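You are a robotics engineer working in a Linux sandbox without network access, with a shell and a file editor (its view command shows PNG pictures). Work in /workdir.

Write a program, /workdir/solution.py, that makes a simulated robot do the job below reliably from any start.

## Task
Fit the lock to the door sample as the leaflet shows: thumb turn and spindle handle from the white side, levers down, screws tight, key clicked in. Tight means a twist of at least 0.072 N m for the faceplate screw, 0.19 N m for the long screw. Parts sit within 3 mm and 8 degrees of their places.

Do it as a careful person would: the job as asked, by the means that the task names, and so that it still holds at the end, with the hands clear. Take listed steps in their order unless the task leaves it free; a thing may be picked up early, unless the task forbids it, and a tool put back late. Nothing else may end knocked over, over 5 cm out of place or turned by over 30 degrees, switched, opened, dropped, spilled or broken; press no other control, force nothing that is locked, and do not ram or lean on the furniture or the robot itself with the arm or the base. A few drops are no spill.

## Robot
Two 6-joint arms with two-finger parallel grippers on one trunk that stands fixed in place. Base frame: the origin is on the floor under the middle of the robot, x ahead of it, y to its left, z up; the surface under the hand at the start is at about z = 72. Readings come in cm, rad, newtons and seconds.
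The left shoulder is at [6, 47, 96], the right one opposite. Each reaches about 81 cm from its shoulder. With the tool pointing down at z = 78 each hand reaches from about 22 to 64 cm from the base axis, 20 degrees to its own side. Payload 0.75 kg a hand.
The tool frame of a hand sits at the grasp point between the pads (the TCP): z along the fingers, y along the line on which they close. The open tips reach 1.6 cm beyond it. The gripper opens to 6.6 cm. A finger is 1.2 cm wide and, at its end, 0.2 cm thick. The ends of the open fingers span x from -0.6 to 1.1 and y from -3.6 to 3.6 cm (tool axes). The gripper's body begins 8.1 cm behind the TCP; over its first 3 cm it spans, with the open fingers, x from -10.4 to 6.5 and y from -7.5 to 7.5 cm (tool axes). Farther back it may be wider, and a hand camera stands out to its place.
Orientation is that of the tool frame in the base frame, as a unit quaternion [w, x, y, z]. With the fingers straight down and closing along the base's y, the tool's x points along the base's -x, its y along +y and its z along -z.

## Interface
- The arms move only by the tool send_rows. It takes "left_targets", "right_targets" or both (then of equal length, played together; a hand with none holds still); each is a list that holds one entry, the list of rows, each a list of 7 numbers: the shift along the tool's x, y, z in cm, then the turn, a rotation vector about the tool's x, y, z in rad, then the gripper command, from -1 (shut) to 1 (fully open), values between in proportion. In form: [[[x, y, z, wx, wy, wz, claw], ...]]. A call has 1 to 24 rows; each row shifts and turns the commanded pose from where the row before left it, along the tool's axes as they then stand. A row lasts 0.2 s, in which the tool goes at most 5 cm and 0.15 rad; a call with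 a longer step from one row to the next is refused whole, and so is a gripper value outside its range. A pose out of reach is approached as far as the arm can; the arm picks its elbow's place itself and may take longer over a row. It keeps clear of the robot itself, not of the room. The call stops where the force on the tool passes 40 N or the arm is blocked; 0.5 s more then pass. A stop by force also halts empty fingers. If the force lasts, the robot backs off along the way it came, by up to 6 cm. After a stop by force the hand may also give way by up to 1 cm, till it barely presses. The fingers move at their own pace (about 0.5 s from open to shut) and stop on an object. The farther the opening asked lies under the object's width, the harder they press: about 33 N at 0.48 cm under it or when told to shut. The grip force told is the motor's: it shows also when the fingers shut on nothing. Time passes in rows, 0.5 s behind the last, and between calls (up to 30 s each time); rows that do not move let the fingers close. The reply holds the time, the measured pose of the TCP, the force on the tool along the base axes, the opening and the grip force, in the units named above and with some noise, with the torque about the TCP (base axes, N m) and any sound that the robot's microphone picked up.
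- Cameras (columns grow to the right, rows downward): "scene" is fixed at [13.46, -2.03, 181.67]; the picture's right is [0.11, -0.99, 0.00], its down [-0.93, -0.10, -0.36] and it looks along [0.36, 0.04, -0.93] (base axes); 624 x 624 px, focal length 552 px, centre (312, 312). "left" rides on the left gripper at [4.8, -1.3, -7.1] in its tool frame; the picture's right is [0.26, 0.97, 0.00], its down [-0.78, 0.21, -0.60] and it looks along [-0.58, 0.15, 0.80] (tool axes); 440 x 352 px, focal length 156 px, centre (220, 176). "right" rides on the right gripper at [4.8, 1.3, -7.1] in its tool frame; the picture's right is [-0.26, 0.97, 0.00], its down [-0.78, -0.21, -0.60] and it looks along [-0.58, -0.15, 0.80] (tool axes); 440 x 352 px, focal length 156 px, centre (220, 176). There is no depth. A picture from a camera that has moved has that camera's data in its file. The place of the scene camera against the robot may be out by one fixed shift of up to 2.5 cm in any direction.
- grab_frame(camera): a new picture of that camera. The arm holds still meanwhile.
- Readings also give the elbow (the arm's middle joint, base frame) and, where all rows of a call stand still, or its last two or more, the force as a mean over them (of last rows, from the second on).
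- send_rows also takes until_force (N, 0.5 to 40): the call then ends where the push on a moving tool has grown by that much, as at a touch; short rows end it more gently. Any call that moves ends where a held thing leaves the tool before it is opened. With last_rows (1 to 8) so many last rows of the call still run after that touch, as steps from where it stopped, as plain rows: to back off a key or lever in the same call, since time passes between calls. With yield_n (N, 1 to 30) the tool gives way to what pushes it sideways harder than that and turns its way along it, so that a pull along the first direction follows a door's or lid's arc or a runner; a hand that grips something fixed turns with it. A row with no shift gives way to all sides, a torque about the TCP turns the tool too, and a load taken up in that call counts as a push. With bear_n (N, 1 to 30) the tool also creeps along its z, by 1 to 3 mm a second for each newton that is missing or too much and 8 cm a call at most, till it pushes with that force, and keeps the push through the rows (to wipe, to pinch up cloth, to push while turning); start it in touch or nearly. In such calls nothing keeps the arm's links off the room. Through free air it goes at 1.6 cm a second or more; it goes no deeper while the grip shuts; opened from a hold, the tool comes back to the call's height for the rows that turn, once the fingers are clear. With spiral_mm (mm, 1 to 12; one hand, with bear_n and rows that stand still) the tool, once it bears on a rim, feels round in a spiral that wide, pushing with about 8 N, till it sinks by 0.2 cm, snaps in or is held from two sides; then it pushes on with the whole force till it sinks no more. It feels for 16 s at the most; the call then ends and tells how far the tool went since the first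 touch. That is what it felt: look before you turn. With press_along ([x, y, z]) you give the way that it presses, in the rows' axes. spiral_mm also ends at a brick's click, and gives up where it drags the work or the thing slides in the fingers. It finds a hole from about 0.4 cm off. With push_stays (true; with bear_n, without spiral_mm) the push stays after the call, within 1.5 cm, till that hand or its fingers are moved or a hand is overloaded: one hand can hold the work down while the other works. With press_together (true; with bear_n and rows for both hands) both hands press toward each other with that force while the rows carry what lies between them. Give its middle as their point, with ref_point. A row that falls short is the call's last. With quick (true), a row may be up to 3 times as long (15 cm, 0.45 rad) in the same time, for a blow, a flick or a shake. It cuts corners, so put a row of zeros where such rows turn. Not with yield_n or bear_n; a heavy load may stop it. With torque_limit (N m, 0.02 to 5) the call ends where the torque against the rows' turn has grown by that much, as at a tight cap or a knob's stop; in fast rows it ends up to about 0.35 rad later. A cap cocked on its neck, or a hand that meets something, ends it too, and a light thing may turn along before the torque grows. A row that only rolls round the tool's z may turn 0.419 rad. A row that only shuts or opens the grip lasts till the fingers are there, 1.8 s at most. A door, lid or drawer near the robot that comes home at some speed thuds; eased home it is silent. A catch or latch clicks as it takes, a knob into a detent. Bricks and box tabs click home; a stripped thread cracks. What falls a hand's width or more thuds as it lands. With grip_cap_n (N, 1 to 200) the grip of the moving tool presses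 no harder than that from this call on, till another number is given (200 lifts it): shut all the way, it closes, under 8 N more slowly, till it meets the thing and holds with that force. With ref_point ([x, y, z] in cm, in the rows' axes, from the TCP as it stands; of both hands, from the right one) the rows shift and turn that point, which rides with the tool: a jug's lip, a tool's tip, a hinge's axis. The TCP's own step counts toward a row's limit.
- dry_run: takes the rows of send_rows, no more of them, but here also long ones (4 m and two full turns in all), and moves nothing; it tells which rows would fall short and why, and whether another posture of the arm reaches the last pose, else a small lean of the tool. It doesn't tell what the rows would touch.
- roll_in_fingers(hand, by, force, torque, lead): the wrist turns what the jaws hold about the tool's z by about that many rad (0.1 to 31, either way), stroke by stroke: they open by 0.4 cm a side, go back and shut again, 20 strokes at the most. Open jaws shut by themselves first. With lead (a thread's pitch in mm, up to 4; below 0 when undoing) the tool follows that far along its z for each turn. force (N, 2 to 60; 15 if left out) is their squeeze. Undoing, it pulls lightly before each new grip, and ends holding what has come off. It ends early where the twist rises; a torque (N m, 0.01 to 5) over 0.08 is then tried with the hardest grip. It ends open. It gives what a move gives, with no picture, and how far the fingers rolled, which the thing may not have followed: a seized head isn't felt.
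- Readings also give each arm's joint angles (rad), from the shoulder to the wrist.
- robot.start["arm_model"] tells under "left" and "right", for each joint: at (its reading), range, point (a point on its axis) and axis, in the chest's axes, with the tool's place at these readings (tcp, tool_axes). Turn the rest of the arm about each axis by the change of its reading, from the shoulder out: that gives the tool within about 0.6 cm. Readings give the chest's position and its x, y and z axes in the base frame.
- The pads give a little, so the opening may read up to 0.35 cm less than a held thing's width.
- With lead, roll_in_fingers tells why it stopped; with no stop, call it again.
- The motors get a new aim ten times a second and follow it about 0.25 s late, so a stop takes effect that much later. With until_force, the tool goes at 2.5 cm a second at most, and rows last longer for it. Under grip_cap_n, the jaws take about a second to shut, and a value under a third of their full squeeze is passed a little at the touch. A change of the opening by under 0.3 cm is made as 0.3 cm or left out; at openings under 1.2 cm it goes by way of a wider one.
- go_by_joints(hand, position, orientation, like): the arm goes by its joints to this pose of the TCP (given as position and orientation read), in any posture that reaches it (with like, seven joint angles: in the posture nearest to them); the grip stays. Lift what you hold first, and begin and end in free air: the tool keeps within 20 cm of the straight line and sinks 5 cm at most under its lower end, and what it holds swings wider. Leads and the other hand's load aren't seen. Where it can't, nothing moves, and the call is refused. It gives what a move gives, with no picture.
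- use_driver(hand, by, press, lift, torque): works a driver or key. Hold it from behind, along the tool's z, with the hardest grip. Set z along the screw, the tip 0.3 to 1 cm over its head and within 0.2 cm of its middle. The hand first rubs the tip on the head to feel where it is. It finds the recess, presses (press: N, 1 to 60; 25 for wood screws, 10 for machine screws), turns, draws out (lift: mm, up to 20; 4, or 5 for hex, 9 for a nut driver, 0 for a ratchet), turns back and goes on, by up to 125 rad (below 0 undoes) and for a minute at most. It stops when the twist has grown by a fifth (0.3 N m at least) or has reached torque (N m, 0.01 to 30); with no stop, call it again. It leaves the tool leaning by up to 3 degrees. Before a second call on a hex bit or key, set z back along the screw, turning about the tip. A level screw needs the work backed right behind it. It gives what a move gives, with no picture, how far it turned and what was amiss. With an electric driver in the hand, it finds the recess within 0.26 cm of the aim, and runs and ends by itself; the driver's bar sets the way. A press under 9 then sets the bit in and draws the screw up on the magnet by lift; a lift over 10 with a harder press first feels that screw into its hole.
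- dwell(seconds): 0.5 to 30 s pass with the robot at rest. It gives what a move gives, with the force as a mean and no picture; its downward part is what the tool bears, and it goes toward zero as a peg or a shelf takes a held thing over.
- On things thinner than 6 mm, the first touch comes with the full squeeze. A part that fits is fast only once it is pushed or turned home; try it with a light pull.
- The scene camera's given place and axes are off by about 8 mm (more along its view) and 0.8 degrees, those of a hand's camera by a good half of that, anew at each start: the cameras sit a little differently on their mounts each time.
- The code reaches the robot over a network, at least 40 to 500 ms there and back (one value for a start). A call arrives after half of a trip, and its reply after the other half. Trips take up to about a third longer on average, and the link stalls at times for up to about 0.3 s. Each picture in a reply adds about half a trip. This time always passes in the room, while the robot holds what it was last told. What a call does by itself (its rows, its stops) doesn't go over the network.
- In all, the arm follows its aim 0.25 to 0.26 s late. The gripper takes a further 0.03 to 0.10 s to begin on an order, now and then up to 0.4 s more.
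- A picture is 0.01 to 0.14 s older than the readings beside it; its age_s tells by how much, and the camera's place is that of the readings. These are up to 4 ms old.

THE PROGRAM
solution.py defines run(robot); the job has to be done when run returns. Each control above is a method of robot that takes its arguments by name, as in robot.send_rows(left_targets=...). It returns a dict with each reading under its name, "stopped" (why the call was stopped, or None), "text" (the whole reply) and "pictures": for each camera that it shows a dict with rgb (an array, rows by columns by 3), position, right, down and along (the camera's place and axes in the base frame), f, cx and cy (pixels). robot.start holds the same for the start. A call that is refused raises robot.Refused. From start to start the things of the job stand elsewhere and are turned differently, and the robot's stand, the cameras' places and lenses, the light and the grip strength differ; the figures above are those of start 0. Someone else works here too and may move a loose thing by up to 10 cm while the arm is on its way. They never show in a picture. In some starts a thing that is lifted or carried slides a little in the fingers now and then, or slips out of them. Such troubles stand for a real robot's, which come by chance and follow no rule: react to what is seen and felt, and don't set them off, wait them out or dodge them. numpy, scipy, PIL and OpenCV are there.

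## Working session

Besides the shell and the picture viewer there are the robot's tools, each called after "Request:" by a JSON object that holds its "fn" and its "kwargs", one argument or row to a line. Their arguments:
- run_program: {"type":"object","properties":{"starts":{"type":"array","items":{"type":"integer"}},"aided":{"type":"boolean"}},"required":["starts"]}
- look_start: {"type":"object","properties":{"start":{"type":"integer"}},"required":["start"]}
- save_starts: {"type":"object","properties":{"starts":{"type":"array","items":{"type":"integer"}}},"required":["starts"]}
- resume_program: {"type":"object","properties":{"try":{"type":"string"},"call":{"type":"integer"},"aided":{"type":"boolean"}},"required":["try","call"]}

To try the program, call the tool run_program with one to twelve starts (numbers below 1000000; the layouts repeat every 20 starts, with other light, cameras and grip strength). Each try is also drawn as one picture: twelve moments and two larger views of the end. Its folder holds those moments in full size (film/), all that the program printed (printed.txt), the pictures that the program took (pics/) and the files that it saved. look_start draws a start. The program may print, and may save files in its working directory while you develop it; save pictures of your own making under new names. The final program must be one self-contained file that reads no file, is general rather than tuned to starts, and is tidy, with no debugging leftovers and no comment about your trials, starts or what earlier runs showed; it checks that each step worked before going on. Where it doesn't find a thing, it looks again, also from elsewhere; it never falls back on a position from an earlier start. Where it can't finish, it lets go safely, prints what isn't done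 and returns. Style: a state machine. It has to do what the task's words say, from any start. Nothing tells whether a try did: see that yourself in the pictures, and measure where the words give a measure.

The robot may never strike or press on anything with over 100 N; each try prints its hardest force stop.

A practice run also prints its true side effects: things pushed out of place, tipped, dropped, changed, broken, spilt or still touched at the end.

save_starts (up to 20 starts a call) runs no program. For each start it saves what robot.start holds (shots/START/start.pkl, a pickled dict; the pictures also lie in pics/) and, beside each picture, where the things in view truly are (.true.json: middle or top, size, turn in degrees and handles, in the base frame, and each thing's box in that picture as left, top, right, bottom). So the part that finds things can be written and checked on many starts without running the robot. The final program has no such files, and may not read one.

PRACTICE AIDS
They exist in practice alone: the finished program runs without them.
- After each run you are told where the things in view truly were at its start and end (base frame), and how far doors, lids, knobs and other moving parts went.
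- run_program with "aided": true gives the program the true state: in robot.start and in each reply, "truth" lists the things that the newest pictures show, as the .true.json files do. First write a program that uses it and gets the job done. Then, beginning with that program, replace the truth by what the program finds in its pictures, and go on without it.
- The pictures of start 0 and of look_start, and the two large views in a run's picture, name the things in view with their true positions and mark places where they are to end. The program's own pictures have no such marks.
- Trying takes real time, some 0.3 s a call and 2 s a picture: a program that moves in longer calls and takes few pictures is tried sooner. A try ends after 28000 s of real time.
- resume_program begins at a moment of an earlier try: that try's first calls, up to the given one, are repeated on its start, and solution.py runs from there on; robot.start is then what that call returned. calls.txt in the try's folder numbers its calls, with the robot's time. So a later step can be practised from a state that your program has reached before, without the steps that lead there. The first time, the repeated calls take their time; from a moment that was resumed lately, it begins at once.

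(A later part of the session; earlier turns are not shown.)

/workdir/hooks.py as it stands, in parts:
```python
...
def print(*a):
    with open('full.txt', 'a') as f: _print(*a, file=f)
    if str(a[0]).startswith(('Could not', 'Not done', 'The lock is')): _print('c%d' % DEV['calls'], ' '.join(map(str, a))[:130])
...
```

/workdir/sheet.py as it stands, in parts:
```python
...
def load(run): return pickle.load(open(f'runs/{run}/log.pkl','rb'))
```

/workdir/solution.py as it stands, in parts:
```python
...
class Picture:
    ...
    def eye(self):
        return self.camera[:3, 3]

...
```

```bash
cd /workdir && cat src/58_arm.py; sed -n 1128,1162p runs/130_start304/calls.txt | tr '\n' ';'
```

```text
# ----------------------------------------------------------------------------
# One arm: its calibration, its ways through free air and its closed-loop moves.
# ----------------------------------------------------------------------------

class Trouble(Exception):
    """A step did not go as planned."""


class Links(Frame):
    """The chain from shoulder to tool; its error is each joint's offset from its reading."""

    def __init__(self, scene, base, sense):
        super().__init__(scene, base, np.eye(4), np.eye(6) * (1.8 * DEG) ** 2)
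        self.sense, self.readings, self.offsets = sense, np.zeros(6), np.zeros(6)

    def own_effect(self):
        return jacobian(self.sense, self.readings + self.offsets)

    def correct(self, step):
        self.offsets = self.offsets + step
        self.local = chain(self.sense, self.readings + self.offsets)[0]


class Friction:
    """Learns by how much each joint's aim must lead it: sag + way * drag."""
    SCATTER = np.array([0.9, 1.5, 2.2, 3, 2.5, 4]) * 1e-3
    SAG_DOUBT, DRAG_DOUBT = np.array([1, 7, 6, 8, 6, 5]) * 1e-3, np.array([0.6, 2.5, 1.2, 1, 1, 1]) * 1e-3

    def __init__(self):
        self.sag = np.array([0, -13, -3, 0, 0, 0]) * 1e-3
        self.usual = np.array([2.3, 14.5, 7, 2.5, 3, 2]) * 1e-3
        self.drag, self.covariance = self.usual, np.zeros((6, 2, 2))
        self.forget(1.0)

    def forget(self, share):
        self.drag = self.drag + share * (self.usual - self.drag)
        self.covariance *= 1 - share
        self.covariance[:, 0, 0] += share * self.SAG_DOUBT ** 2
        self.covariance[:, 1, 1] += share * self.DRAG_DOUBT ** 2

    def lead(self, ways):
        return self.sag + ways * self.drag

    def learn(self, lags, moved, ways):
        """A joint that moved shows its lead; one that stuck shows only that it needs more."""
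        short = np.clip(1.5e-3 - moved * ways, 0, 2.5e-3)
        pattern = np.column_stack([np.ones(6), ways]) * (ways != 0)[:, None]
        cross = np.einsum("jab,jb->ja", self.covariance, pattern)
        sigma = np.sqrt((cross * pattern).sum(1) + self.SCATTER ** 2)
        excess = np.clip((ways * (lags - self.lead(ways)) - short) / sigma, -3, 3)
        beyond = np.sqrt(2 / np.pi) / erfcx(excess / np.sqrt(2))
        surprise, told = np.where(short > 0, [beyond, beyond * (beyond - excess)], [excess, np.ones(6)])
        gain = cross / sigma[:, None]
        self.sag = self.sag + gain[:, 0] * surprise * ways
        self.drag = np.clip(self.drag + gain[:, 1] * surprise * ways, 0.3 * self.usual, 1.6 * self.usual)
        self.covariance -= told[:, None, None] * gain[:, :, None] * gain[:, None]


class Arm:
    STIFFNESS = np.array([43, 265, 227, 30, 100, 10.0])    # N m / rad
    LEVERS = np.array([60, 55, 40, 14, 22, 10.0])          # about how far the hand goes per rad
    WEIGHTS = np.array([8.0, 8.0, 3.5])                    # N, as if they hung at the elbow, the wrist and the tool
    SHOULDER_LIFTS = 10.2                                  # N m
    SLACK = doubt(0.07, 0.15, lever=(0, 0, 10))            # what the calibration cannot explain
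    SUBSETS = [np.flatnonzero(mask >> np.arange(6) & 1) for mask in range(64)]
    FIXTURES = [(pose((-1, 0, 41)), np.array([18.5, 70, 41.5]), False)]

    def __init__(self, robot, scene, name):
        self.robot, self.scene, self.name = robot, scene, name
        self.sense = -1 if name == "left" else 1
        self.shoulder = pose((6, -47 * self.sense, 96))
        self.base = Frame(scene, None, self.shoulder, doubt(0.4, 0.5))
        self.links = Links(scene, self.base, self.sense)
        self.tool = Frame(scene, self.links, np.eye(4), self.SLACK)
        self.friction, self.claw, self.load, self.backing = Friction(), 1.0, None, None
        self.read(robot.start)
        self.command, self.aim, self.target = self.measured, self.joints, self.joints
        self.ways = np.zeros(6)
        data = robot.start["pictures"][name]
        view = pose(data["position"], axes(data["along"], data["right"]))
        self.camera = Frame(scene, self.tool, inverse(self.measured) @ view, doubt(0.4, 0.4))
        self.lens = data
        scene.arms.append(self)

    @property
    def other(self):
        return next(arm for arm in self.scene.arms if arm is not self)

    @property
    def joints(self):
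        return self.links.readings

    @property
    def holds(self):
        return self.opening > max(self.load.taken["width"] - 0.6, 0.08)

    # Readings

    def read(self, reply):
        w, x, y, z = reply[self.name + "_orientation"]
        self.measured = pose(reply[self.name + "_position"], Rotation.from_quat([x, y, z, w]).as_matrix())
        self.opening = reply[self.name + "_grip_width"]
        joints = np.delete(reply[self.name + "_joint angles"], 2)
        trust = np.repeat([0.12, 0.7], 3)
        miss = trust * difference(self.measured, self.shoulder @ chain(self.sense, joints)[0])
        effect = trust[:, None] * jacobian(self.sense, joints)
        joints = joints + np.linalg.solve(effect.T @ effect + np.eye(6), effect.T @ miss)
        way = np.abs(joints - self.joints).sum()
        self.links.readings = joints
        self.links.correct(0)
        if way > 0.004:
            self.fade(np.exp(-way / 0.8))
            self.friction.forget(min(0.3 * way + way ** 2, 1.0))

    def fade(self, kept):
        """What was learnt of the slack holds only near the posture where it was seen."""
        slot, covariance = self.tool.slot, self.scene.covariance
        covariance[slot] *= kept
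        covariance[:, slot] *= kept
        covariance[slot, slot] += (1 - kept ** 2) * self.SLACK
        self.tool.local = between(np.eye(4), self.tool.local, kept)

    def call(self, method, **arguments):
        reply = method(**arguments)
        for arm in self.scene.arms:
            arm.read(reply)
        return self.listen(reply)

    def listen(self, reply):
        for sound in re.findall(r"\b(click|snap|pop)", reply["text"]):
            self.scene.clicks += sound != "pop"
            if sound != "click":
                self.scene.snapped = sound == "snap"
        return reply

    def look(self):
        return self.masked(self.listen(self.robot.grab_frame(camera=self.name))["pictures"][self.name])

    def masked(self, data):
        picture = Picture(data, self.camera.pose)
        for side in (-1, 1):
            picture.cover(place(self.tool.pose, finger_hull(self.opening, side)), 2)
        return picture

    # Postures

    def solve(self, tools):
        """Both sets of joint readings at which the tool truly has these poses."""
        return postures(self.sense, inverse(self.base.pose) @ tools @ inverse(self.tool.local)) - self.links.offsets

    def nearest(self, tool, joints):
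        options = self.solve(tool)
        options[:, 3::2] = (options[:, 3::2] - joints[3::2] + np.pi) % (2 * np.pi) + joints[3::2] - np.pi
        return options[np.argmin(np.nan_to_num(np.abs(options - joints).sum(1)))]

    def balls(self, joints, opening=None, laden=True):
        """Centres and radii of balls that fill out the arm and its load."""
        tool, _, pivots = chain(self.sense, joints + self.links.offsets)
        shares = np.linspace(0, 1, 6)[:, None]
        centres = [hands(tool, self.opening if opening is None else opening),
                   pivots[..., 2:3, :] * (1 - shares) + pivots[..., 3:4, :] * shares]
        radii = [HAND_RADII, np.full(6, 4.0)]
        if laden and self.load is not None:
            balls = self.load.shape.balls(self.load.local)
            centres.append(place(tool, balls[:, :3]))
            radii.append(balls[:, 3])
        return place(self.base.pose, np.concatenate(centres, -2)), np.concatenate(radii)

    def solids(self):
        centres, radii = self.balls(self.joints, laden=False)
        return [(pose(centre, self.tool.pose[:3, :3]), np.full(3, 0.75 * radius), False)
                for centre, radius in zip(centres, radii)]

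    def span(self, point):
        return np.linalg.norm(flat(point - self.shoulder[:3, 3]), axis=-1)

    def clearance(self, joints, without=(), opening=None, laden=True, alone=False, coming=()):
        """The least gap that the arm leaves in each posture to the bench, the things and the other arm,
        also in the postures that this is coming to."""
        centres, radii = self.balls(joints, opening, laden)
        gap = np.minimum(gaps(centres, radii, self.scene.solids([self.load, *without]) + self.FIXTURES),
                         (centres[..., 2] - radii).min(-1) - self.scene.floor)
        if alone:
            return gap
        for posture in (self.other.joints, *coming):
            others, their_radii = self.other.balls(posture, laden=False)
            apart = (cdist(centres.reshape(-1, 3), others) - their_radii).min(1).reshape(centres.shape[:-1])
            gap = np.minimum(gap, (apart - radii).min(-1) - 0.5)
        return gap

    def route(self, goal, tilt=180, margin=2.5):
        """Postures that lead to a goal through free air, with the load tilted by no more than asked."""
        start = self.joints
        ends = np.array([start, goal])
        allowed = np.minimum(self.clearance(ends) - 0.3, margin)
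        if leeway(goal) < -0.1 or allowed[1] < -1:
            raise Trouble(f"something is in the {self.name} arm's way")
        up = chain(self.sense, start)[0][2, :3]

        def clear(joints):
            away = np.abs((joints[:, None] - ends) * self.LEVERS).sum(2)
            upright = chain(self.sense, joints)[0][:, 2, :3] @ up >= np.cos(min(tilt, 180) * DEG) - 1e-9
            return upright & (self.clearance(joints) > np.minimum((allowed + 0.08 * away).min(1), margin))

        def free(a, b):
            return clear(np.linspace(a, b, int(np.abs((b - a) * self.LEVERS).sum() / 2.5) + 3)).all()

        if free(start, goal):
            return [goal]
        samples = start + np.clip(RANDOM.uniform(-0.3, 1.3, (500, 1)), 0, 1) * (goal - start)
        scatter, upward = [0.3, 0.3, 0.4, 0.4, 0.4, 0.4], [0, -0.6, 0.1, 0, 0.2, 0]
        samples += RANDOM.uniform(0, 1, (500, 1)) * (RANDOM.normal(size=(500, 6)) * scatter + upward)
        samples = samples[leeway(samples) > 0]
        nodes = np.vstack([ends, samples[clear(samples)][:120]])
        lengths, checked = cdist(nodes * self.LEVERS, nodes * self.LEVERS) ** 1.2 + 8, set()
        for _ in range(600):
            distances, before = dijkstra(lengths, indices=0, return_predecessors=True)
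            if np.isinf(distances[1]):
                break
            path = [1]
            while path[0]:
                path.insert(0, before[path[0]])
            for a, b in zip(path, path[1:]):
                if (a, b) not in checked and not free(nodes[a], nodes[b]):
                    lengths[a, b] = lengths[b, a] = 0
                    break
                checked.add((a, b))
            else:
                return list(nodes[path[1:]])
        return None

    def vantage(self, points, direction, distance, coming=()):
        """A posture from which the camera sees the points from about that direction and distance."""
        count, middle = 3000, np.mean(points, 0)
        picture = self.masked(self.lens)
        wander = np.linspace(0, 1, count)[:, None]
        views = unit(unit(direction) + 0.45 * wander * RANDOM.normal(size=(count, 3)))
        ranges = distance * (1 + wander * RANDOM.uniform(size=(count, 1)))
        sides = unit(np.cross(views, RANDOM.normal(size=(count, 3))))
        cameras = np.tile(np.eye(4), (count, 1, 1))
        aside = spin(1, RANDOM.normal(size=count) * 0.2) @ spin(0, RANDOM.uniform(-0.65, -0.2, count))
        cameras[:, :3, :3] = np.stack([sides, np.cross(views, sides), views], 2) @ aside
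        cameras[:, :3, 3] = middle - views * ranges
        local = (points - cameras[:, None, :3, 3]) @ cameras[:, :3, :3]
        pixels = picture.centre + picture.f * local[..., :2] / np.maximum(local[..., 2:], 0.1)
        shown = np.mean([picture.shows(pixels + [0, shift], 15) for shift in (0, 15)], (0, 2))
        joints = self.solve(cameras @ inverse(self.camera.local))
        cost = (8 * (1 - shown) + 3 * np.linalg.norm(views - unit(direction), axis=1) + 2 * ranges[:, 0] / distance
                + 0.008 * np.abs((joints - self.joints) * self.LEVERS).sum(-1) + 0.15 * np.abs(joints[..., 3]))
        cost[(leeway(joints) < 0.03) | (np.abs(joints[..., 4]) < 0.2)] = np.inf
        cost, joints, free = cost.ravel(), joints.reshape(-1, 6), []
        order = np.argsort(cost)[:np.isfinite(cost).sum()]
        while len(order) and len(free) < 25:
            free += list(order[:200][self.clearance(joints[order[:200]], coming=coming) > 2.2][:25])
            order = order[200:]
        if not free:
            raise Trouble(f"the {self.name} arm finds no place to look from")
        solids = self.other.solids()
        return joints[min(free, key=lambda i: cost[i] + 8 * hidden(cameras[i % count, :3, 3], points, solids).mean())]

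    # Moves

    def rows_to(self, aims, pace):
        """Rows that lead the aim through these joint angles, easing off at both ends unless the arm lags far."""
        path, marks = np.array([self.aim, *aims]), [0.0]
        for start, end in zip(path, path[1:]):
            tools = chain(self.sense, np.linspace(start, end, 5))[0]
            motion = np.array([difference(b, a) for a, b in zip(tools, tools[1:])])
            marks.append(marks[-1] + max(4 * np.linalg.norm(motion[:, :3], axis=1).max(), 1e-3,
                                         4 * np.linalg.norm(motion[:, 3:], axis=1).max() / 0.03,
                                         np.abs(end - start).max() / 0.035))
        stops, lag = [0.0], np.abs((self.aim - self.joints) * self.LEVERS).max()
        while stops[-1] < marks[-1]:
            done, left = stops[-1], marks[-1] - stops[-1]
            eased = max(min(0.5 + 0.7 * done, 0.15 + 0.55 * left), lag - 4.5)
            stops.append(min(done + min(pace, eased), marks[-1]))
        stops = sorted({*stops[1:], *np.array(marks[1:])[np.diff(marks) > 2 * pace]})
        aims = np.column_stack([np.interp(stops, marks, angles) for angles in path.T])
        rows = []
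        for tool in self.shoulder @ chain(self.sense, self.spare_shoulder(aims))[0]:
            change = inverse(self.command) @ tool
            shift, twist = change[:3, 3].round(2), turn_vector(change[:3, :3]).round(4)
            self.command = self.command @ pose(shift, turn(twist))
            rows.append([*shift.tolist(), *twist.tolist(), self.claw])
        self.aim = path[-1]
        return rows

    def spare_shoulder(self, aims):
        """Far out and laden, the shoulder's motor is near its limit and only creeps up; it gets more rows there."""
        tools, _, pivots = chain(self.sense, aims)
        weights = self.WEIGHTS + (0, 0, 0 if self.load is None else self.load.weight)
        torques = np.linalg.norm(flat(weights @ np.hstack([pivots[:, 2:4], tools[:, None, :3, 3]])), axis=1) / 100
        starts = np.vstack([self.aim, aims[:-1]])
        counts = 2 + (torques > self.SHOULDER_LIFTS) * np.maximum(starts - aims, 0)[:, 1] / 0.003
        return np.vstack([np.linspace(start, end, int(count))[1:] for start, end, count in zip(starts, aims, counts)])

    def send(self, rows):
        for first in range(0, len(rows), 24):
            reply = self.call(self.robot.send_rows, **{self.name + "_targets": [rows[first:first + 24]]})
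            if reply["stopped"] or "out of reach" in reply["text"]:
                self.rest()
                if reply["stopped"]:
                    raise Trouble(reply["stopped"])
                return

    def rest(self):
        """Sets the aim to where the arm is; so it is known again after a move that was cut short."""
        self.target, self.ways = self.joints, np.zeros(6)
        self.aim = self.joints + self.friction.sag + self.give(self.joints)
        self.command = self.shoulder @ chain(self.sense, self.aim)[0]
        x, y, z, w = Rotation.from_matrix(self.command[:3, :3]).as_quat().tolist()
        goal = dict(hand=self.name, position=self.command[:3, 3].tolist(), orientation=[w, x, y, z],
                    like=np.insert(self.aim, 2, 0).tolist())
        try:
            self.call(self.robot.go_by_joints, **goal)
        except self.robot.Refused:
            self.other.relax()
            self.call(self.robot.go_by_joints, **goal)

    def give(self, joints, force=np.zeros(3)):
        """How far the soft joints yield when the tool bears its load and pushes with a force."""
        effect = jacobian(self.sense, joints)
        torques = force @ effect[:3]
        if self.load is not None:
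            lever = chain(self.sense, joints)[0][:3, :3] @ place(self.load.local, self.load.centre)
            torques = torques + self.load.weight * (carry(lever) @ effect)[2]
        return torques / 100 / self.STIFFNESS

    def follow(self, targets, pace=4.0, force=np.zeros(3), free=True):
        """Leads the joints through these readings, the tool pushing with a force."""
        before, aims = self.joints, []
        for target in targets:
            step = target - self.target
            self.ways = np.where(np.abs(step) > 0.004 * np.abs(step).max(), np.sign(step), self.ways)
            is_long = np.abs(step * self.LEVERS).sum() > 5
            for stop in ([target - 0.98 * step, target] if is_long else [target]):
                aims.append(stop + self.friction.lead(self.ways) + self.give(stop, force))
            self.target = target
        self.send(self.rows_to(aims, pace))
        if free:
            self.friction.learn(self.aim - self.joints - self.give(self.joints), self.joints - before, self.ways)

    def travel(self, goal, pace=4.0, tilt=180):
        for _ in range(4):
            route = self.route(goal, tilt) or self.route(goal, 2 * tilt) or self.route(goal, margin=1.5)
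            if route is None:
                break
            self.follow(route, pace)
            if np.abs(self.joints - goal).max() < 0.1:
                return
            self.rest()
        raise Trouble(f"the {self.name} arm finds no free way")

    def track(self, tools):
        """The joint readings along tool poses, going on from the last target."""
        targets = [self.target]
        for tool in tools:
            targets.append(self.nearest(tool, targets[-1]))
            if leeway(targets[-1]) < -0.04:
                raise Trouble(f"the {self.name} arm cannot reach that far")
        return targets[1:]

    def line(self, goal, pace=1.5, free=True):
        """Moves the tool straight to a pose."""
        start, self.target = self.tool.pose, self.joints
        step = difference(goal, start)
        count = int(max(np.linalg.norm(step[:3]), 25 * np.linalg.norm(step[3:])) / pace) + 1
        self.follow(self.track([between(start, goal, (i + 1) / count) for i in range(count)]), free=free)

    def settle(self, goal, tolerance, tries=10, free=True):
        """Brings the tool to a pose within a covariance, each time by the joints that spoil the least."""
        weight = np.linalg.cholesky(np.linalg.inv(tolerance)).T
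        for _ in range(tries):
            miss = weight @ difference(goal, self.tool.pose)
            if np.linalg.norm(miss) < 1:
                return True
            effect = weight @ self.tool.effect()[:, self.links.slot]
            noise = ((effect * Friction.SCATTER) ** 2).sum(0)
            options = []
            for subset in self.SUBSETS[1:]:
                part, step = effect[:, subset], np.zeros(6)
                step[subset] = np.linalg.solve(part.T @ part + 200 * np.eye(len(subset)), part.T @ miss)
                options.append((((miss - effect @ step) ** 2).sum() + noise[subset].sum(), step))
            step = min(options, key=lambda option: option[0])[1]
            self.target, self.ways = self.joints, np.zeros(6)
            self.follow([self.joints + step], free=free)
        return np.linalg.norm(weight @ difference(goal, self.tool.pose)) < 1

    def lean(self, goal, way, force=np.zeros(3)):
        """Aims the tool at a pose that it nears along a way, to push with a force there.
        On a level way, a joint that has run on too far is led back."""
        before, target = self.track([shifted(goal, -0.1 * way), goal])
        astray = (np.abs(target - self.joints) * self.LEVERS > 0.2) & (abs(way[2]) < 0.5)
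        self.target = np.where(astray, self.joints, before)
        self.follow([target], force=force, free=False)

    def haul(self, goal, limit, stride=0.8, force=np.zeros(3)):
        """Moves the tool straight to a pose against a load, by a force up to a limit; returns the way left."""
        way = unit(goal[:3, 3] - self.tool.pose[:3, 3])
        for _ in range(70):
            left = way @ difference(goal, self.tool.pose)[:3]
            if left < 0.15 or force @ way > limit:
                break
            stop = shifted(goal, -way * max(left - stride, 0))
            self.lean(stop, way, force)
            miss = difference(stop, self.tool.pose)[:3]
            force = force + 1.5 * miss + 1.5 * way * np.clip(miss @ way / min(left, stride), -1, 1)
        return left

    def back_off(self, way=3.5):
        self.line(self.tool.pose @ pose(-way * Z))

    def relax(self, force=np.zeros(3)):
        """Leaves the tool where it is, pushing with no more than a force."""
        self.target, self.ways = self.joints, np.zeros(6)
        self.follow([self.joints], pace=1.5, force=force, free=False)

    def grip(self, opening):
        self.claw = float(np.clip(opening / 3.3 - 1, -1, 1))
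        self.send([[0, 0, 0, 0, 0, 0, self.claw]] * 2)
        return self.opening
1128 2151.6 s send_rows;1129 2155.9 s send_rows;1130 2159.8 s send_rows;1131 2160.0 s grab_frame;1132 2164.1 s send_rows;1133 2169.3 s send_rows;1134 2169.4 s grab_frame;1135 2174.8 s send_rows;1136 2179.4 s send_rows;1137 2179.6 s grab_frame;1138 2181.3 s send_rows;1139 2184.6 s send_rows;1140 2184.8 s grab_frame;1141 2185.9 s go_by_joints;1142 2186.8 s go_by_joints;1143 2188.2 s send_rows;1144 2189.1 s go_by_joints;1145 2191.0 s send_rows;1146 2195.1 s send_rows;1147 2199.8 s send_rows;1148 2200.0 s grab_frame;1149 2205.0 s send_rows;1150 2210.3 s send_rows;1151 2210.5 s grab_frame;1152 2216.1 s send_rows;1153 2221.3 s send_rows;1154 2221.5 s grab_frame;1155 2223.1 s send_rows;1156 2228.0 s send_rows;1157 2228.2 s grab_frame;1158 2229.2 s go_by_joints;1159 2230.2 s go_by_joints;1160 2231.3 s send_rows;1161 2236.0 s send_rows;1162 2240.9 s send_rows;
```

```bash
cd /workdir && cp solution.py old/final_129.py && cat runs/130_start304/pics/1137_right.json; echo; cat > t_k.py <<'E'
import json,numpy as np,sys,glob
np.set_printoptions(precision=2,suppress=True)
def tool(f):
    d=json.load(open(f)); C=np.eye(4); C[:3,:3]=np.array([d['right'],d['down'],d['along']]).T; C[:3,3]=d['position']
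    s=1 if 'right' in f.split('/')[-1] else -1
    L=np.eye(4); L[:3,:3]=np.array([[-.26*s,.97,0],[-.78,-.21*s,-.6],[-.58,-.15*s,.8]]).T; L[:3,3]=(4.8,1.3*s,-7.1)
    return C@np.linalg.inv(L)
if __name__=='__main__':
  for k in sys.argv[2:]:
    T=tool(glob.glob(f'runs/{sys.argv[1]}/pics/{k}_*.json')[0]); print(k,T[:3,3],'x',T[:3,0],'y',T[:3,1],'z',T[:3,2])
E
python3 t_k.py 130_start304 1131 1135 1137 1186 1189 1191; cat hooks.py e0.py; ls
```

```text
{"position": [64.04, -18.04, 83.87], "right": [0.9083, -0.2768, 0.3137], "down": [-0.3499, -0.9136, 0.2072], "along": [0.2292, -0.2979, -0.9267], "f": 156.0, "cx": 220.0, "cy": 176.0, "age_s": 0.047}
1131 [ 70.36 -16.83  79.55] x [-0.61 -0.48 -0.62] y [-0.42  0.87 -0.26] z [ 0.67  0.09 -0.73]
1135 [ 65.31 -20.69  77.43] x [-0.1   0.94  0.3 ] y [ 0.91 -0.04  0.4 ] z [ 0.39  0.32 -0.87]
1137 [ 66.07 -20.36  75.76] x [-0.1   0.94  0.29] y [ 0.91 -0.03  0.4 ] z [ 0.39  0.31 -0.87]
1186 [ 64.25 -16.29  78.37] x [-0.62 -0.4  -0.67] y [-0.61  0.78  0.1 ] z [ 0.49  0.47 -0.73]
1189 [ 62.66 -17.84  76.15] x [-0.72 -0.48 -0.49] y [-0.53  0.84 -0.04] z [ 0.44  0.23 -0.87]
1191 [ 63.47 -17.28  74.67] x [-0.72 -0.47 -0.49] y [-0.53  0.84 -0.04] z [ 0.44  0.23 -0.86]


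# ---------------- development hooks ----------------
import pickle, io, os, time, traceback, base64
np.set_printoptions(precision=2, suppress=True, linewidth=170)
DEV = dict(fits=[], calls=0, clock=0, truth={}, shots=[], log=[], pics=[], verbose=False)


_print = print
def print(*a):
    with open('full.txt', 'a') as f: _print(*a, file=f)
    if str(a[0]).startswith(('Could not', 'Not done', 'The lock is')): _print('c%d' % DEV['calls'], ' '.join(map(str, a))[:130])
def brief(*a): print(*a); _print(*a)


class Counted:
    def __init__(s, robot): s._r = robot; s.start = robot.start; s.Refused = robot.Refused
    def __getattr__(s, n):
        f = getattr(s._r, n)
        def g(**k):
            r = f(**k); DEV['calls'] += 1; DEV['clock'] = r.get('clock', DEV.get('clock'))
            for t in r.get('truth') or []: DEV['truth'][t['name']] = t
            if r.get('truth'): DEV['last'] = r['truth']
            if n != 'grab_frame':
                extra = [l for l in r['text'].split('\n') if not l.startswith(('left_', 'right_', 'clock', 'chest', 'truth', 'stops so far', 'left joints allow', 'right joints allow'))]
                if extra: print('  [%d] %s' % (DEV['calls'], ' | '.join(extra)[:400]))
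            return r
        return g


class Pk(pickle.Pickler):
    def persistent_id(s, o):
        if isinstance(o, Counted): return 'robot'
        if isinstance(o, type) and globals().get(o.__name__) is o and o.__module__ == __name__: return o.__name__
    def reducer_override(s, o):
        if type(o).__module__ == __name__ and not isinstance(o, type) and hasattr(o, '__dict__') and not callable(o):
            return object.__new__, (type(o),), o.__dict__
        return NotImplemented


def unpickle(data, robot=None):
    u = pickle.Unpickler(io.BytesIO(data)); u.persistent_load = lambda n: robot if n == 'robot' else globals()[n]
    return u.load()


def checkpoint(job, name):
    keep, job.pictures = job.pictures, []
    with open('ck_%s.pkl' % name, 'wb') as f: Pk(f).dump(dict(job=job, calls=DEV['calls'], truth=DEV['truth'], random=RANDOM.bit_generator.state))
    job.pictures = keep
    print('== %s  call %d  t=%s  cpu %.0f' % (name, DEV['calls'], DEV.get('clock'), time.process_time()))


def fmt(step): return '[%s | %s]' % (' '.join('%.2f' % v for v in step[:3]), ' '.join('%.1f' % v for v in np.degrees(step[3:])))


def draw(picture, shape, where, solids, label):
    S = Sighting(picture, shape, where, solids); H, W = picture.free.shape; px = S.pixels
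    box = (0, 0, W, H) if len(px) < 3 else (max(0, int(px[:, 0].min()) - 20), max(0, int(px[:, 1].min()) - 20), min(W, int(px[:, 0].max()) + 20), min(H, int(px[:, 1].max()) + 20))
    s = min(440 / (box[2] - box[0]), 330 / (box[3] - box[1]))
    im = cv2.resize(picture.rgb.astype(np.uint8)[box[1]:box[3], box[0]:box[2]], None, fx=s, fy=s, interpolation=cv2.INTER_CUBIC)
    if len(px) >= 3:
        o, c = S.measure(2)
        for (u, v), oo, cc in zip(px, o, c):
            cv2.circle(im, (int(((u - box[0] + .5) * s - .5) * 8), int(((v - box[1] + .5) * s - .5) * 8)), 6, (0, 255, 0) if abs(oo) < .8 and cc > .4 else (255, 0, 255), -1, cv2.LINE_AA, 3)
    cv2.putText(im, label, (3, 14), 0, .45, (0, 0, 0), 3); cv2.putText(im, label, (3, 14), 0, .45, (255, 255, 0), 1)
    return im


_fit, _sight = Scene.fit, Scene.sight
def _kept_fit(self, views, thing, *a):
    r = _fit(self, views, thing, *a); DEV['fits'].append(r); return r
def _logged_sight(self, views, thing):
    DEV['fits'] = []; guess = thing.pose; solids = [self.solids(without=[thing]) + arm.other.solids() for arm in views]; tools = [arm.tool.pose for arm in views]
    seen = _sight(self, views, thing); F = DEV['fits']
    wide = len(F) > 1 and F[1][0].support > F[0][0].support + .07; fit, _, spread = F[int(wide)]
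    step = fit.steps(guess); n = len(DEV['shots']); chi = np.sqrt(step @ np.linalg.solve(spread, step))
    if DEV.get('fitlog', False) or wide or not seen or chi > 5:
        print('  fit%d c%d %s %s %.2f/%.0f %s chi %.1f%s%s' % (n, DEV['calls'], ''.join(arm.name[0] for arm in views), thing.name, fit.support, fit.extent, fmt(step[:6]), chi, ' SHIFT(%.2f)' % F[0][0].support if wide else '', '' if seen else ' UNSEEN'))
    os.makedirs('fits', exist_ok=True)
    for i, (arm, picture) in enumerate(views.items()):
        cv2.imwrite('fits/%03d.jpg' % (n + i), draw(picture, thing.shape, fit.poses[i], solids[i], '%d %s %s %.2f' % (n + i, arm.name[0], thing.name, fit.support))[:, :, ::-1], [1, 90]); DEV['shots'].append(n + i)
        DEV['pics'].append(dict(n=n + i, group=n, f=picture.f, rgb=cv2.imencode('.png', picture.rgb.astype(np.uint8))[1] if DEV.get('keep', True) else None, free=np.packbits(picture.free), camera=picture.camera.copy(), name=thing.name, guess=guess, spread=spread, pose=fit.poses[i], support=fit.support, solids=solids[i], arm=arm.name, tool=tools[i]))
    return seen
Scene.fit, Scene.sight = _kept_fit, _logged_sight


def snap(arm, name):
    cv2.imwrite('%s.png' % name, arm.look().rgb.astype(np.uint8)[:, :, ::-1])


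def true_pose(name):
    T = DEV['truth']; t = T[name]; c = np.array(t['centre'], float); R = turn(Z * (t['yaw'] + 90) * DEG)
    if name == 'lock cylinder':
        R = turn(Z * (T['cylinder rest']['yaw'] + 90) * DEG); return pose(c + R @ [.5, -1.45, 0], R)
    if name == 'door key': return pose(c + R @ [0, .15, 0], R)
    if name == 'spindle handle': return pose(c, turn(Z * t['yaw'] * DEG) @ turn(-Y * np.pi / 2)) @ pose((0, 1, 4.95))
    if name == 'socket handle': return pose(c, turn(Z * (t['yaw'] + 180) * DEG) @ turn(Y * np.pi / 2)) @ pose((0, -2.8, 4.95))
    c[2] = {'mortise lock': 80.3, 'electric cross screwdriver': 72.6, 'screw stand': 76.5}.get(name, 72)
    return pose(c, R)


_run, _steps, _Job = run, steps, Job
def steps(job):
    def wrap(state, f):
        def g():
            if state.name == DEV.get('stop'): raise SystemExit
            if getattr(job, 'at', None) != state.name: job.at = state.name; checkpoint(job, state.name)
            f()
        return g
    S = list(_steps(job).items()); first = [s.name for s, _ in S].index(DEV.get('first', 'FIND_DOOR'))
    return {s: wrap(s, f) for s, f in S[first:]}


def run(robot):
    global Job
    robot = Counted(robot)
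    for t in robot.start.get('truth') or []: DEV['truth'][t['name']] = t
    try:
        if RESUME:
            saved = unpickle(base64.b64decode(RESUME[min(RESUME, key=lambda t: abs(t - robot.start['clock']))]), robot); job = saved['job']; DEV['calls'] = saved['calls']; DEV['truth'] = saved['truth']; reshape(job); DEV['first'] = job.at
            RANDOM.bit_generator.state = saved['random']
        else:
            job = Job(robot)
        def once(robot):
            global Job
            Job = _Job; return job
        DEV['job'] = job; develop(job); Job = once; _run(robot); checkpoint(job, 'END')
    except SystemExit: pass
    except Exception:
        Job = _Job
        if 'job' in locals(): checkpoint(job, 'fail')
        print(traceback.format_exc()); brief('CRASH', ' > '.join(f.name for f in traceback.extract_tb(__import__('sys').exc_info()[2]) if len(f.name) > 3)[-200:], traceback.format_exc().split('\n')[-2])
    finally:
        pickle.dump(DEV['pics'], open('fits.pkl', 'wb')); pickle.dump(DEV['log'], open('log.pkl', 'wb'))
        print('cpu %.0f rss %d' % (time.process_time(), __import__('resource').getrusage(0).ru_maxrss // 1000))


_follow = Arm.follow
def _logged_follow(self, targets, *a, **k):
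    before = self.joints; r = _follow(self, targets, *a, **k)
    if DEV['verbose']:
        f = lambda v: ' '.join('%5.1f' % x for x in v * 1e3)
        print('   c%d want %s | got %s | lag %s' % (DEV['calls'], f(self.target - before), f(self.joints - before), f(self.aim - self.joints)))
    return r
Arm.follow = _logged_follow

_haul = Arm.haul
def _h(self, goal, *a, **k):
    if self.load is None or self.load.name != 'door sample': return _haul(self, goal, *a, **k)
    L = []; DEV['each'] = lambda arm: L.append('%s~%.0f/F%.0f' % (np.round(difference(goal, arm.tool.pose)[:3], 1).tolist(), np.linalg.norm(arm.command[:3, 3] - arm.measured[:3, 3]), np.linalg.norm(arm.force)))
    try: return _haul(self, goal, *a, **k)
    finally: DEV['each'] = None; print(' hauling', ' '.join(L).replace(', ', ','))
Arm.haul = _h


_read = Arm.read
def _r(self, reply):
    self.force = np.array(reply.get(self.name + "_mean force", reply[self.name + "_contact_force"])); return _read(self, reply)
Arm.read = _r
DEV['last'] = []
def T(*words):
    return [(t['centre'], t.get('yaw'), t.get('tilt')) for t in DEV['last'] if any(w in t['name'] for w in words)]

def zoom(arm, point, name, r=40):
    p = arm.look(); u, v = p.project(np.asarray(point))[0].astype(int); u, v = np.clip(u, r, 440 - r), np.clip(v, r, 352 - r)
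    im = cv2.resize(p.rgb[v - r:v + r, u - r:u + r].astype(np.uint8), (400, 400), interpolation=cv2.INTER_CUBIC)
    cv2.imwrite('%s.png' % name, im[:, :, ::-1])

def reshape(job):
    class R: start = {**job.robot.start, 'pictures': {a.name: a.lens for a in job.scene.arms}}
    keep = dict(DEV); sight, Scene.sight = Scene.sight, lambda *a: None; new = Job(R); Scene.sight = sight
    for a, b in zip(job.scene.frames, new.scene.frames):
        if isinstance(a, Thing):
            for k in ('shape', 'grasps', 'weight', 'centre', 'stances'):
                if hasattr(b, k): setattr(a, k, getattr(b, k))
    for k, v in new.__dict__.items(): job.__dict__.setdefault(k, v)
    job.scene.__dict__.setdefault('snapped', False)
    job.door.shape = door_shape(job.lock.parent is job.door)

def logged(cls, name, after):
    f = getattr(cls, name)
    def g(self, *a, **k):
        r = f(self, *a, **k)
        try: t = after(self, r, *a)
        except Exception as e: t = ' HOOK %s %r' % (name, e)
        if t: print(t)
        return r
    setattr(cls, name, g)

def desc(tool):
    a = tool[:3, 2]; return '%.0f/%.0f%s' % (np.degrees(np.arctan2(a[1], a[0])), np.degrees(np.arcsin(-a[2])), 'u' if tool[2, 0] > 0 else 'd')

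logged(Arm, 'haul', lambda s, r, *a, **k: ' haul left %.2f' % r)
logged(Handling, 'take', lambda s, r, arm, part, grasp, q: ' took %s %s w%.2f %s q%s' % (arm.name[0], part.name, arm.opening, desc(arm.tool.pose), arm.joints.round(1)))
_follow2 = Arm.follow
def _f2(self, targets, pace=4.0, **k):
    before = DEV['course'].miss() if pace < .1 else None; r = _follow2(self, targets, pace, **k)
    if pace < .1: c = DEV['course']; print(' enter', before + [0, 0, c.entry], c.miss() + [0, 0, c.entry], desc(self.tool.pose))
    return r
Arm.follow = _f2
logged(Course, '__init__', lambda s, r, *a, **k: DEV.update(course=s))
logged(Job, 'stir', lambda s, r, c, *a: ' stirred %s -> %s' % (a[0], c.miss()))
logged(Bench, 'see', lambda s, r, arms, *t: t[-1] is s.lock and s.lock.parent is s.door and len(t) == 2 and ' lock at %s' % fmt(difference(s.lock.local, pose(DOOR_TOP * Z))))
def quiet(arm, *words):
    arm.look(); return T(*words)
_lean2 = Arm.lean
def _l2(self, goal, way, force=np.zeros(3)):
    r = _lean2(self, goal, way, force)
    if DEV.get('each'): DEV['each'](self)
    if DEV.get('course') and self.load is DEV['course'].part:
        m = DEV['course'].miss(); DEV.setdefault('trail', []).append('%.2f@%.0f(%.0f,%.0f)' % (-m[2], np.linalg.norm(force), 10 * m[0], 10 * m[1]))
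    return r
Arm.lean = _l2
def trailed(name):
    f = getattr(Job, name)
    def g(self, course, *a, **k):
        DEV['trail'] = []
        try: return f(self, course, *a, **k)
        finally: print(' ' + name, ' '.join(DEV['trail']))
    setattr(Job, name, g)
trailed('slide'); trailed('press'); trailed('draw_bit')
def _tr(self, *a):
    Exception.__init__(self, *a); print(' TROUBLE c%d' % DEV['calls'], *a, '<', ' '.join(f.name for f in traceback.extract_stack()[-2::-1] if len(f.name) > 3 and f.name[0] not in '_<')[:70])
Trouble.__init__ = _tr
logged(Job, 'oversee', lambda s, r, *a: not r and ' BLIND')
logged(Job, 'note', lambda s, r, t, w, *a: ' noted %s %s %.0f' % (t.name, w[:3, 3].round(1), np.degrees(heading(w))))
logged(Job, 'shift_door', lambda s, r, v: ' shifted %s -> %s' % (v[:2], s.door.pose[:2, 3]))
logged(Job, 'squeeze', lambda s, r, c: ' squeezed %s' % c.miss())
logged(Job, 'regain', lambda s, r, a: ' regain %s' % r)
logged(Job, 'fit_level', lambda s, r, a, c, *x, **k: ' final %s' % c.miss())
logged(Job, 'send_home', lambda s, r, c, *a: ' seat %s %s' % (c.miss(), [t[0] for t in T(c.part.name.split()[0], 'door s')]))
bot.py
cylP.pkl
dev.py
e0.py
e1.py
e2.py
e3.py
e4.py
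e5.py
e6.py
e7.py
ed.py
fl.py
fs.py
hooks.py
kin.py
lay.py
ld.py
lg.sh
main.py
mdl.py
mk.py
mont.py
o1.txt
o2.txt
old
p.py
pics
ps.py
runs
sheet.py
shots
solution.py
src
start0
t_a.py
t_b.py
t_c.py
t_co.py
t_d.py
t_e.py
t_f.py
t_h.py
t_k.py
t_k2.py
t_k3.py
t_l.py
t_ld.py
t_li.py
t_m.py
t_p.py
t_q.py
t_r.py
t_s.py
t_s2.py
t_u.py
t_v.py
t_w.py
t_x.py
t_z.py
v
v_end.py
zs.py
```

```bash
cd /workdir && grep -n "def key_shape" -A16 src/30_models.py; grep -n "FINGERTIP\b" src/30_models.py src/55*.py | head; grep -n "def rest_shape" -A10 src/30_models.py;  grep -n "LEAST" src/*.py; cat src/45_search.py
```

```text
90:def key_shape():
91-    """Origin at the shoulder; y along the blade, z across its flat."""
92-    s = Shape()
93-    s.STEP = 0.1
94-    s.tint("red", (-0.5, -1.6, 0), (0.5, -1.6, 0), 3)
95-    s.tint("grey", (0, 0.6, 0), (0, 2.1, 0), 3)
96-    s.block((-1.25, -2.9, -0.37), (1.25, -0.27, 0.37), RED, rounding=0.2)
97-    s.box((-0.44, -0.27, -0.11), (0.44, 2.6, 0.11))
98-    for z in (-0.11, 0.11):
99-        s.outline([(-0.44, 0.1, z), (-0.44, 2.6, z), (0.44, 2.6, z), (0.44, 0.1, z)], np.sign(z) * Z, GREY, 1.5, False)
100-    return s
101-
102-
103-def driver_shape():
104-    """Origin at the bit's tip; z up the body, x away from the end of the bar that stands out."""
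105-    s = Shape()
106-    s.tint("yellow", (0, 0, 12), (0, 0, 21.5), 3)
src/30_models.py:11:FINGERTIP = np.array([0.35, 0, 1.1])
190:def rest_shape(plate, pedestal):
191-    """A plate on the bench with a pedestal 2 cm high; each is given by two corners."""
192-    s = block_shape((*plate[0], 0), (*plate[1], 0.5))
193-    s.box((*pedestal[0], 0.5), (*pedestal[1], 2))
194-    return s
195-
196-
197-def finger_shape(opening):
198-    """The edges of the fingers that their own camera sees, in the tool's frame."""
199-    s = Shape()
200-    s.STEP = 0.1
src/20_shape.py:15:    LEAST = 0.5     # the share of its edges that a picture must show
src/30_models.py:17:    s.LEAST = 0.58
src/30_models.py:72:    s.STEP, s.LEAST = 0.12, 0.38
src/30_models.py:125:    s.STEP, s.LEAST, s.length = 0.1, 0.45, length
src/30_models.py:137:    s.LEAST = 0.45
src/30_models.py:172:    s.LEAST = 0.48
src/30_models.py:180:    s.STEP, s.LEAST = 0.8, 0.65
src/45_search.py:112:            if fit.support + 0.2 * merit > max(0.6, shape.LEAST + 0.1) and merit * fit.support ** 2 > best:
src/50_scene.py:131:                         0.2 if fit.support > thing.shape.LEAST else 0.1)
src/50_scene.py:132:            if shift.support > max(fit.support + rarity, thing.shape.LEAST):
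src/50_scene.py:137:        seen = fit.support >= thing.shape.LEAST - 0.08 * unmoved and fit.extent >= 5


# ----------------------------------------------------------------------------
# Search: where on the bench a shape stands, by its colours and then by its edges.
# ----------------------------------------------------------------------------

WOOD_TONE = np.array([0.17, 0.23])      # the usual logarithms of red to green and of green to blue


def lattice(low, high, step):
    xs, ys = (np.arange(a, b + step / 2, step) for a, b in zip(low, high))
    return np.stack([*np.meshgrid(xs, ys, indexing="ij"), np.zeros((len(xs), len(ys)))], 2)


def ramp(value, none, full):
    return np.clip((value - none) / (full - none), 0, 1)


def tones(picture):
    """How much redder and yellower than the bench's wood each pixel is. Where a channel is
    overexposed, it is taken to be as bright as it would be on wood or on grey."""
    rgb = cv2.GaussianBlur(picture.rgb, (0, 0), 0.7)
    ratios, blown = -np.diff(np.log(rgb + 10)), ramp(rgb, 243, 253)
    pixels, _ = picture.project(lattice((34, 20), (66, 46), 1) * [1, np.sign(picture.eye[1]), 1] + BENCH * Z)
    u, v = pixels[picture.shows(pixels)].astype(int).T
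    wood = ratios[v, u] + blown[v, u, :2] * np.maximum(WOOD_TONE - ratios[v, u], 0)
    redness, yellowness = np.moveaxis(ratios - np.median(np.vstack([WOOD_TONE, wood]), 0), 2, 0)
    yellowness += blown[..., 1] * (1 - 0.35 * blown[..., 2]) * np.maximum(-yellowness, 0)
    redness += blown[..., 0] * np.maximum(0.7 * np.minimum(yellowness, 0) - redness, 0)
    return redness, yellowness


def colours(picture):
    """How much each pixel looks like each of the COLOURS."""
    redness, yellowness = tones(picture)
    red, green = ramp(redness - 0.4 * yellowness, 0.27, 0.47), ramp(redness, -0.29, -0.52)
    yellow = ramp(yellowness - 1.2 * redness, 0.13, 0.3) * (1 - green)
    grey = ramp(np.maximum(redness / 0.15, yellowness / 0.21), -0.2, -0.5) * (1 - green)
    return np.dstack([np.maximum(1 - grey - yellow - red - green, 0), grey, yellow, red, green]).astype(np.float32)


class Search:
    """Pictures of the whole bench, less what the known solids take up or hide."""
    GRAIN, MARGIN = 0.5, 60
    RANGE = 15      # a shape can be told from so many times its size away
    PLACES = lattice((22, -62), (96, 62), GRAIN)

    def __init__(self, pictures, solids):
        self.pictures, self.solids, self.charts = pictures, solids, {}
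        self.colours = [colours(picture) for picture in pictures]

    def chart(self, height):
        """The colours of all places at a height over the bench, by the pictures that show them."""
        if height not in self.charts:
            points, total, weights = self.PLACES + (BENCH + height) * Z, 0.02, 0.1
            for picture, shares in zip(self.pictures, self.colours):
                pixels, _ = picture.project(points)
                shown = picture.shows(pixels)
                shown[shown] = ~hidden(picture.eye, points[shown], self.solids, inset=-0.5)
                seen = np.zeros((*shown.shape, len(COLOURS)), np.float32)
                seen[shown] = shares[tuple(np.round(pixels[shown][:, ::-1]).astype(int).T)]
                seen[..., 1:] = 0.4 * seen[..., 1:] + 0.6 * cv2.dilate(seen[..., 1:], None)
                weight = (shown * 900 / ((points - picture.eye) ** 2).sum(2))[..., None]
                total, weights = total + weight * seen, weights + weight
            chart = cv2.GaussianBlur((total / weights).astype(np.float32), (0, 0), 0.7)
            layers = np.moveaxis(chart, 2, 0)
            self.charts[height] = [np.pad(layer, self.MARGIN, constant_values=0.2) for layer in layers]
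        return self.charts[height]

    def match(self, spots, angle):
        """For each place, how well the spots of every colour fit there when turned by an angle."""
        rows, columns = self.PLACES.shape[:2]
        corners = np.round(spots[:, :2] @ turn(angle * Z)[:2, :2].T / self.GRAIN).astype(int) + self.MARGIN
        layers = np.array([self.chart(round(2 * height) / 2)[int(colour)][i:i + rows, j:j + columns]
                           for (i, j), (height, colour) in zip(corners, spots[:, 2:])])
        return np.prod([layers[spots[:, 3] == colour].mean(0) + 0.05 for colour in set(spots[:, 3])], 0)

    def leads(self, shape, stance, swing):
        """Merits and poses at which the shape's colours show, with wood around them. A stance is a pose
        over the origin, from which the shape may be turned by the swing either way."""
        spots = np.column_stack([place(stance, shape.spots[:, :3]), shape.spots[:, 3]])
        around = lattice((-25, -25), (25, 25), self.GRAIN).reshape(-1, 3) + spots[:, 2].min() * Z
        around = around[np.abs(gaps(around[:, None], 0, shape.solids_at(stance)) - 1.5) < 0.25]
        around = np.pad(RANDOM.permutation(around)[:40], ((0, 0), (0, 1)))
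        middle, angles = spots.mean(0) * [1, 1, 0, 0], np.arange(-swing, swing + 1, 6) * DEG
        merits = np.array([self.match(spots - middle, angle) * self.match(around - middle, angle) for angle in angles])
        nearest = np.min([np.linalg.norm(self.PLACES + BENCH * Z - view.eye, axis=2) for view in self.pictures], 0)
        merits *= (self.PLACES[..., 0] > BENCH_EDGE) & (nearest < self.RANGE * np.ptp(shape.spots[:, :3], axis=0).max())
        for _ in range(6):
            k, i, j = np.unravel_index(merits.argmax(), merits.shape)
            spot = pose(self.PLACES[i, j] + BENCH * Z, turn(angles[k] * Z))
            yield merits[k, i, j], spot @ shifted(stance, -middle[:3])
            merits[np.cos(angles - angles[k]) > 0.9, max(i - 6, 0):i + 7, max(j - 6, 0):j + 7] = 0

    def confirm(self, shape, where, covariance, apart):
        """The shape's fit to the two pictures that show most of it; they may disagree by `apart`."""
        pictures = sorted(self.pictures, key=lambda view: -Sighting(view, shape, where, self.solids).weights.sum())
        covariance = np.tile(covariance, (2, 2)) + np.kron(np.eye(2), apart)
        return Fitting(pictures[:2], [self.solids] * 2, shape, where, covariance).best()

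    def find(self, guises, apart):
        """The pose at which both colours and edges of one of the guises fit best, if they do."""
        leads = [(merit, where, shape) for shape, stances, swing in guises if len(self.pictures) > 1
                 for stance in stances for merit, where in self.leads(shape, stance, swing)]
        leads.sort(key=lambda lead: -lead[0])
        best, found = 0, None
        for merit, where, shape in leads[:6 * len(guises)]:
            if merit < max(0.5 * leads[0][0], 0.1, best / 0.8):
                break
            size = 0.3 + 0.03 * np.ptp(shape.spots[:, :3], axis=0).max()
            fit = self.confirm(shape, where, doubt([size, size, 0.05], [1, 1, 6]), apart)
            if fit.support + 0.2 * merit > max(0.6, shape.LEAST + 0.1) and merit * fit.support ** 2 > best:
                step = fit.steps(where).reshape(2, 6).mean(0)
                best, found = merit * fit.support ** 2, nudged(where, step * [1, 1, 0, 0, 0, 1])
        for picture in self.pictures:
            picture.maps.clear()
        return found
```

```bash
cd /workdir && for f in runs/*/ck_KEY.pkl; do d=$(dirname $f); s=${d##*start}; r=${d#runs/}; r=${r%%_*}; [ $((10#$r)) -ge 85 ] && echo "$((s%20)) $r:$s $(sed -n '/^== KEY/,/^== DOOR_BACK/p' $d/full.txt | grep -E '^ took|TROUBLE' | sed -E 's/ q\[.*//; s/ took //; s/key //; s/ <.*//; s/TROUBLE c[0-9]+/!/' | tr '\n' ';' | cut -c1-170)"; done | sort -n; cat ld.py; df -h . | tail -1
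```

```text
0 099:140 r w5.39 -6/45d;l w0.20 -108/-6u;r w2.38 90/26u;
1 093:121 r w2.40 80/60u; ! the left arm finds no place to look from;
1 099:261 r w2.40 79/60u; ! the left arm finds no place to look from;
2 094:142 r w2.46 47/75d;l w0.12 -113/33u;r w2.38 124/30u;
3 093:123 r w2.39 73/60d;l w0.12 -95/21u;r w2.39 37/31u;
4 094:144 r w5.34 21/60d;l w0.12 -108/12u;r w2.37 96/25u;
5 092:125 r w5.38 -3/55d;l w0.13 -120/3u;r w2.41 102/31u;
6 094:146 r w2.45 68/74u; ! the left arm finds no place to look from;
7 093:127 r w2.41 77/44u;
7 099:207 r w2.39 78/45u;
8 093:128 r w2.39 101/60u;
8 099:208 r w2.38 101/60u;
8 099:228 r w2.37 100/60u;
9 093:129 r w2.38 61/50u;
10 093:130 r w2.37 20/90d;l w0.11 -106/32u;r w2.37 52/41u;
11 089:111 r w5.40 -3/40d;l w0.19 -110/10u;r w2.40 102/3u;
11 092:131  ! the fingers missed the; ! the hands find no way to take the; ! the fingers missed the;r w2.40 67/58u;
11 094:151 r w5.40 -3/45d;l w0.13 -115/9u;r w2.39 112/27u;
12 089:112 r w2.38 -141/90d;l w0.13 -124/27u;r w2.38 32/39u;
12 094:152 r w2.39 -116/90d;l w0.13 -97/48u;r w2.39 99/16u;
13 089:113  ! the fingers missed the; ! the hands find no way to take the; ! the hands find no way to take the; ! the hands find no way to take the; ! the hands find no way to take 
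13 092:133 r w5.37 5/45d;l w0.11 -106/-11u;r w2.37 98/16u;
14 092:134 r w5.39 36/49d;l w0.20 -110/13u;r w2.39 92/30u;
14 099:214 r w5.38 36/50d;l w0.12 -107/-4u;r w2.38 120/23u;
15 089:115 r w2.46 -1/59d;l w0.12 -98/24u;r w2.38 43/26u;
15 092:135 r w2.46 19/67d;l w0.14 -110/34u;r w2.40 106/40u;
15 109:155 r w2.46 0/75u;
16 089:136 r w2.50 56/74d;l w0.21 -88/41u;r w2.39 100/29u;
16 099:236 r w2.43 56/75d;l w0.11 -87/24u;r w2.39 41/20u;
17 089:117 r w5.38 6/50d; ! the fingers missed the; ! the fingers missed the;l w0.59 -115/-2u; ! the has slipped; ! stopped in row 3 (right hand): the force on the tool passed its l
17 092:137 r w2.43 56/52d; ! the is not where it was; ! the is not where it was; ! the is not where it was; ! the is not where it was; ! the is not where it was; ! the is not where 
17 094:157 r w5.37 7/50d;l w0.20 -101/7u;r w2.38 121/19u;
18 093:138 r w2.38 82/59d;l w0.13 -118/27u;r w2.38 39/52u;
19 089:119 r w2.37 119/80d;l w0.11 -111/38u;r w2.41 55/52u;
19 109:159 r w2.38 -45/90d;l w0.12 -55/51u;r w2.38 100/26u;
import glob,sys
exec(''.join(open(f).read() for f in sorted(glob.glob('/workdir/src/*.py')))+open('/workdir/hooks.py').read(),globals())
print=_print
def load_ck(p): return unpickle(open(p,'rb').read())['job']
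def desc(tool):
    a = tool[:3, 2]; return '%.0f/%.0f%s' % (np.degrees(np.arctan2(a[1], a[0])), np.degrees(np.arcsin(-a[2])), 'u' if tool[2, 0] > 0 else 'd')
/dev/vda        252G   13G   69G  16% /
```

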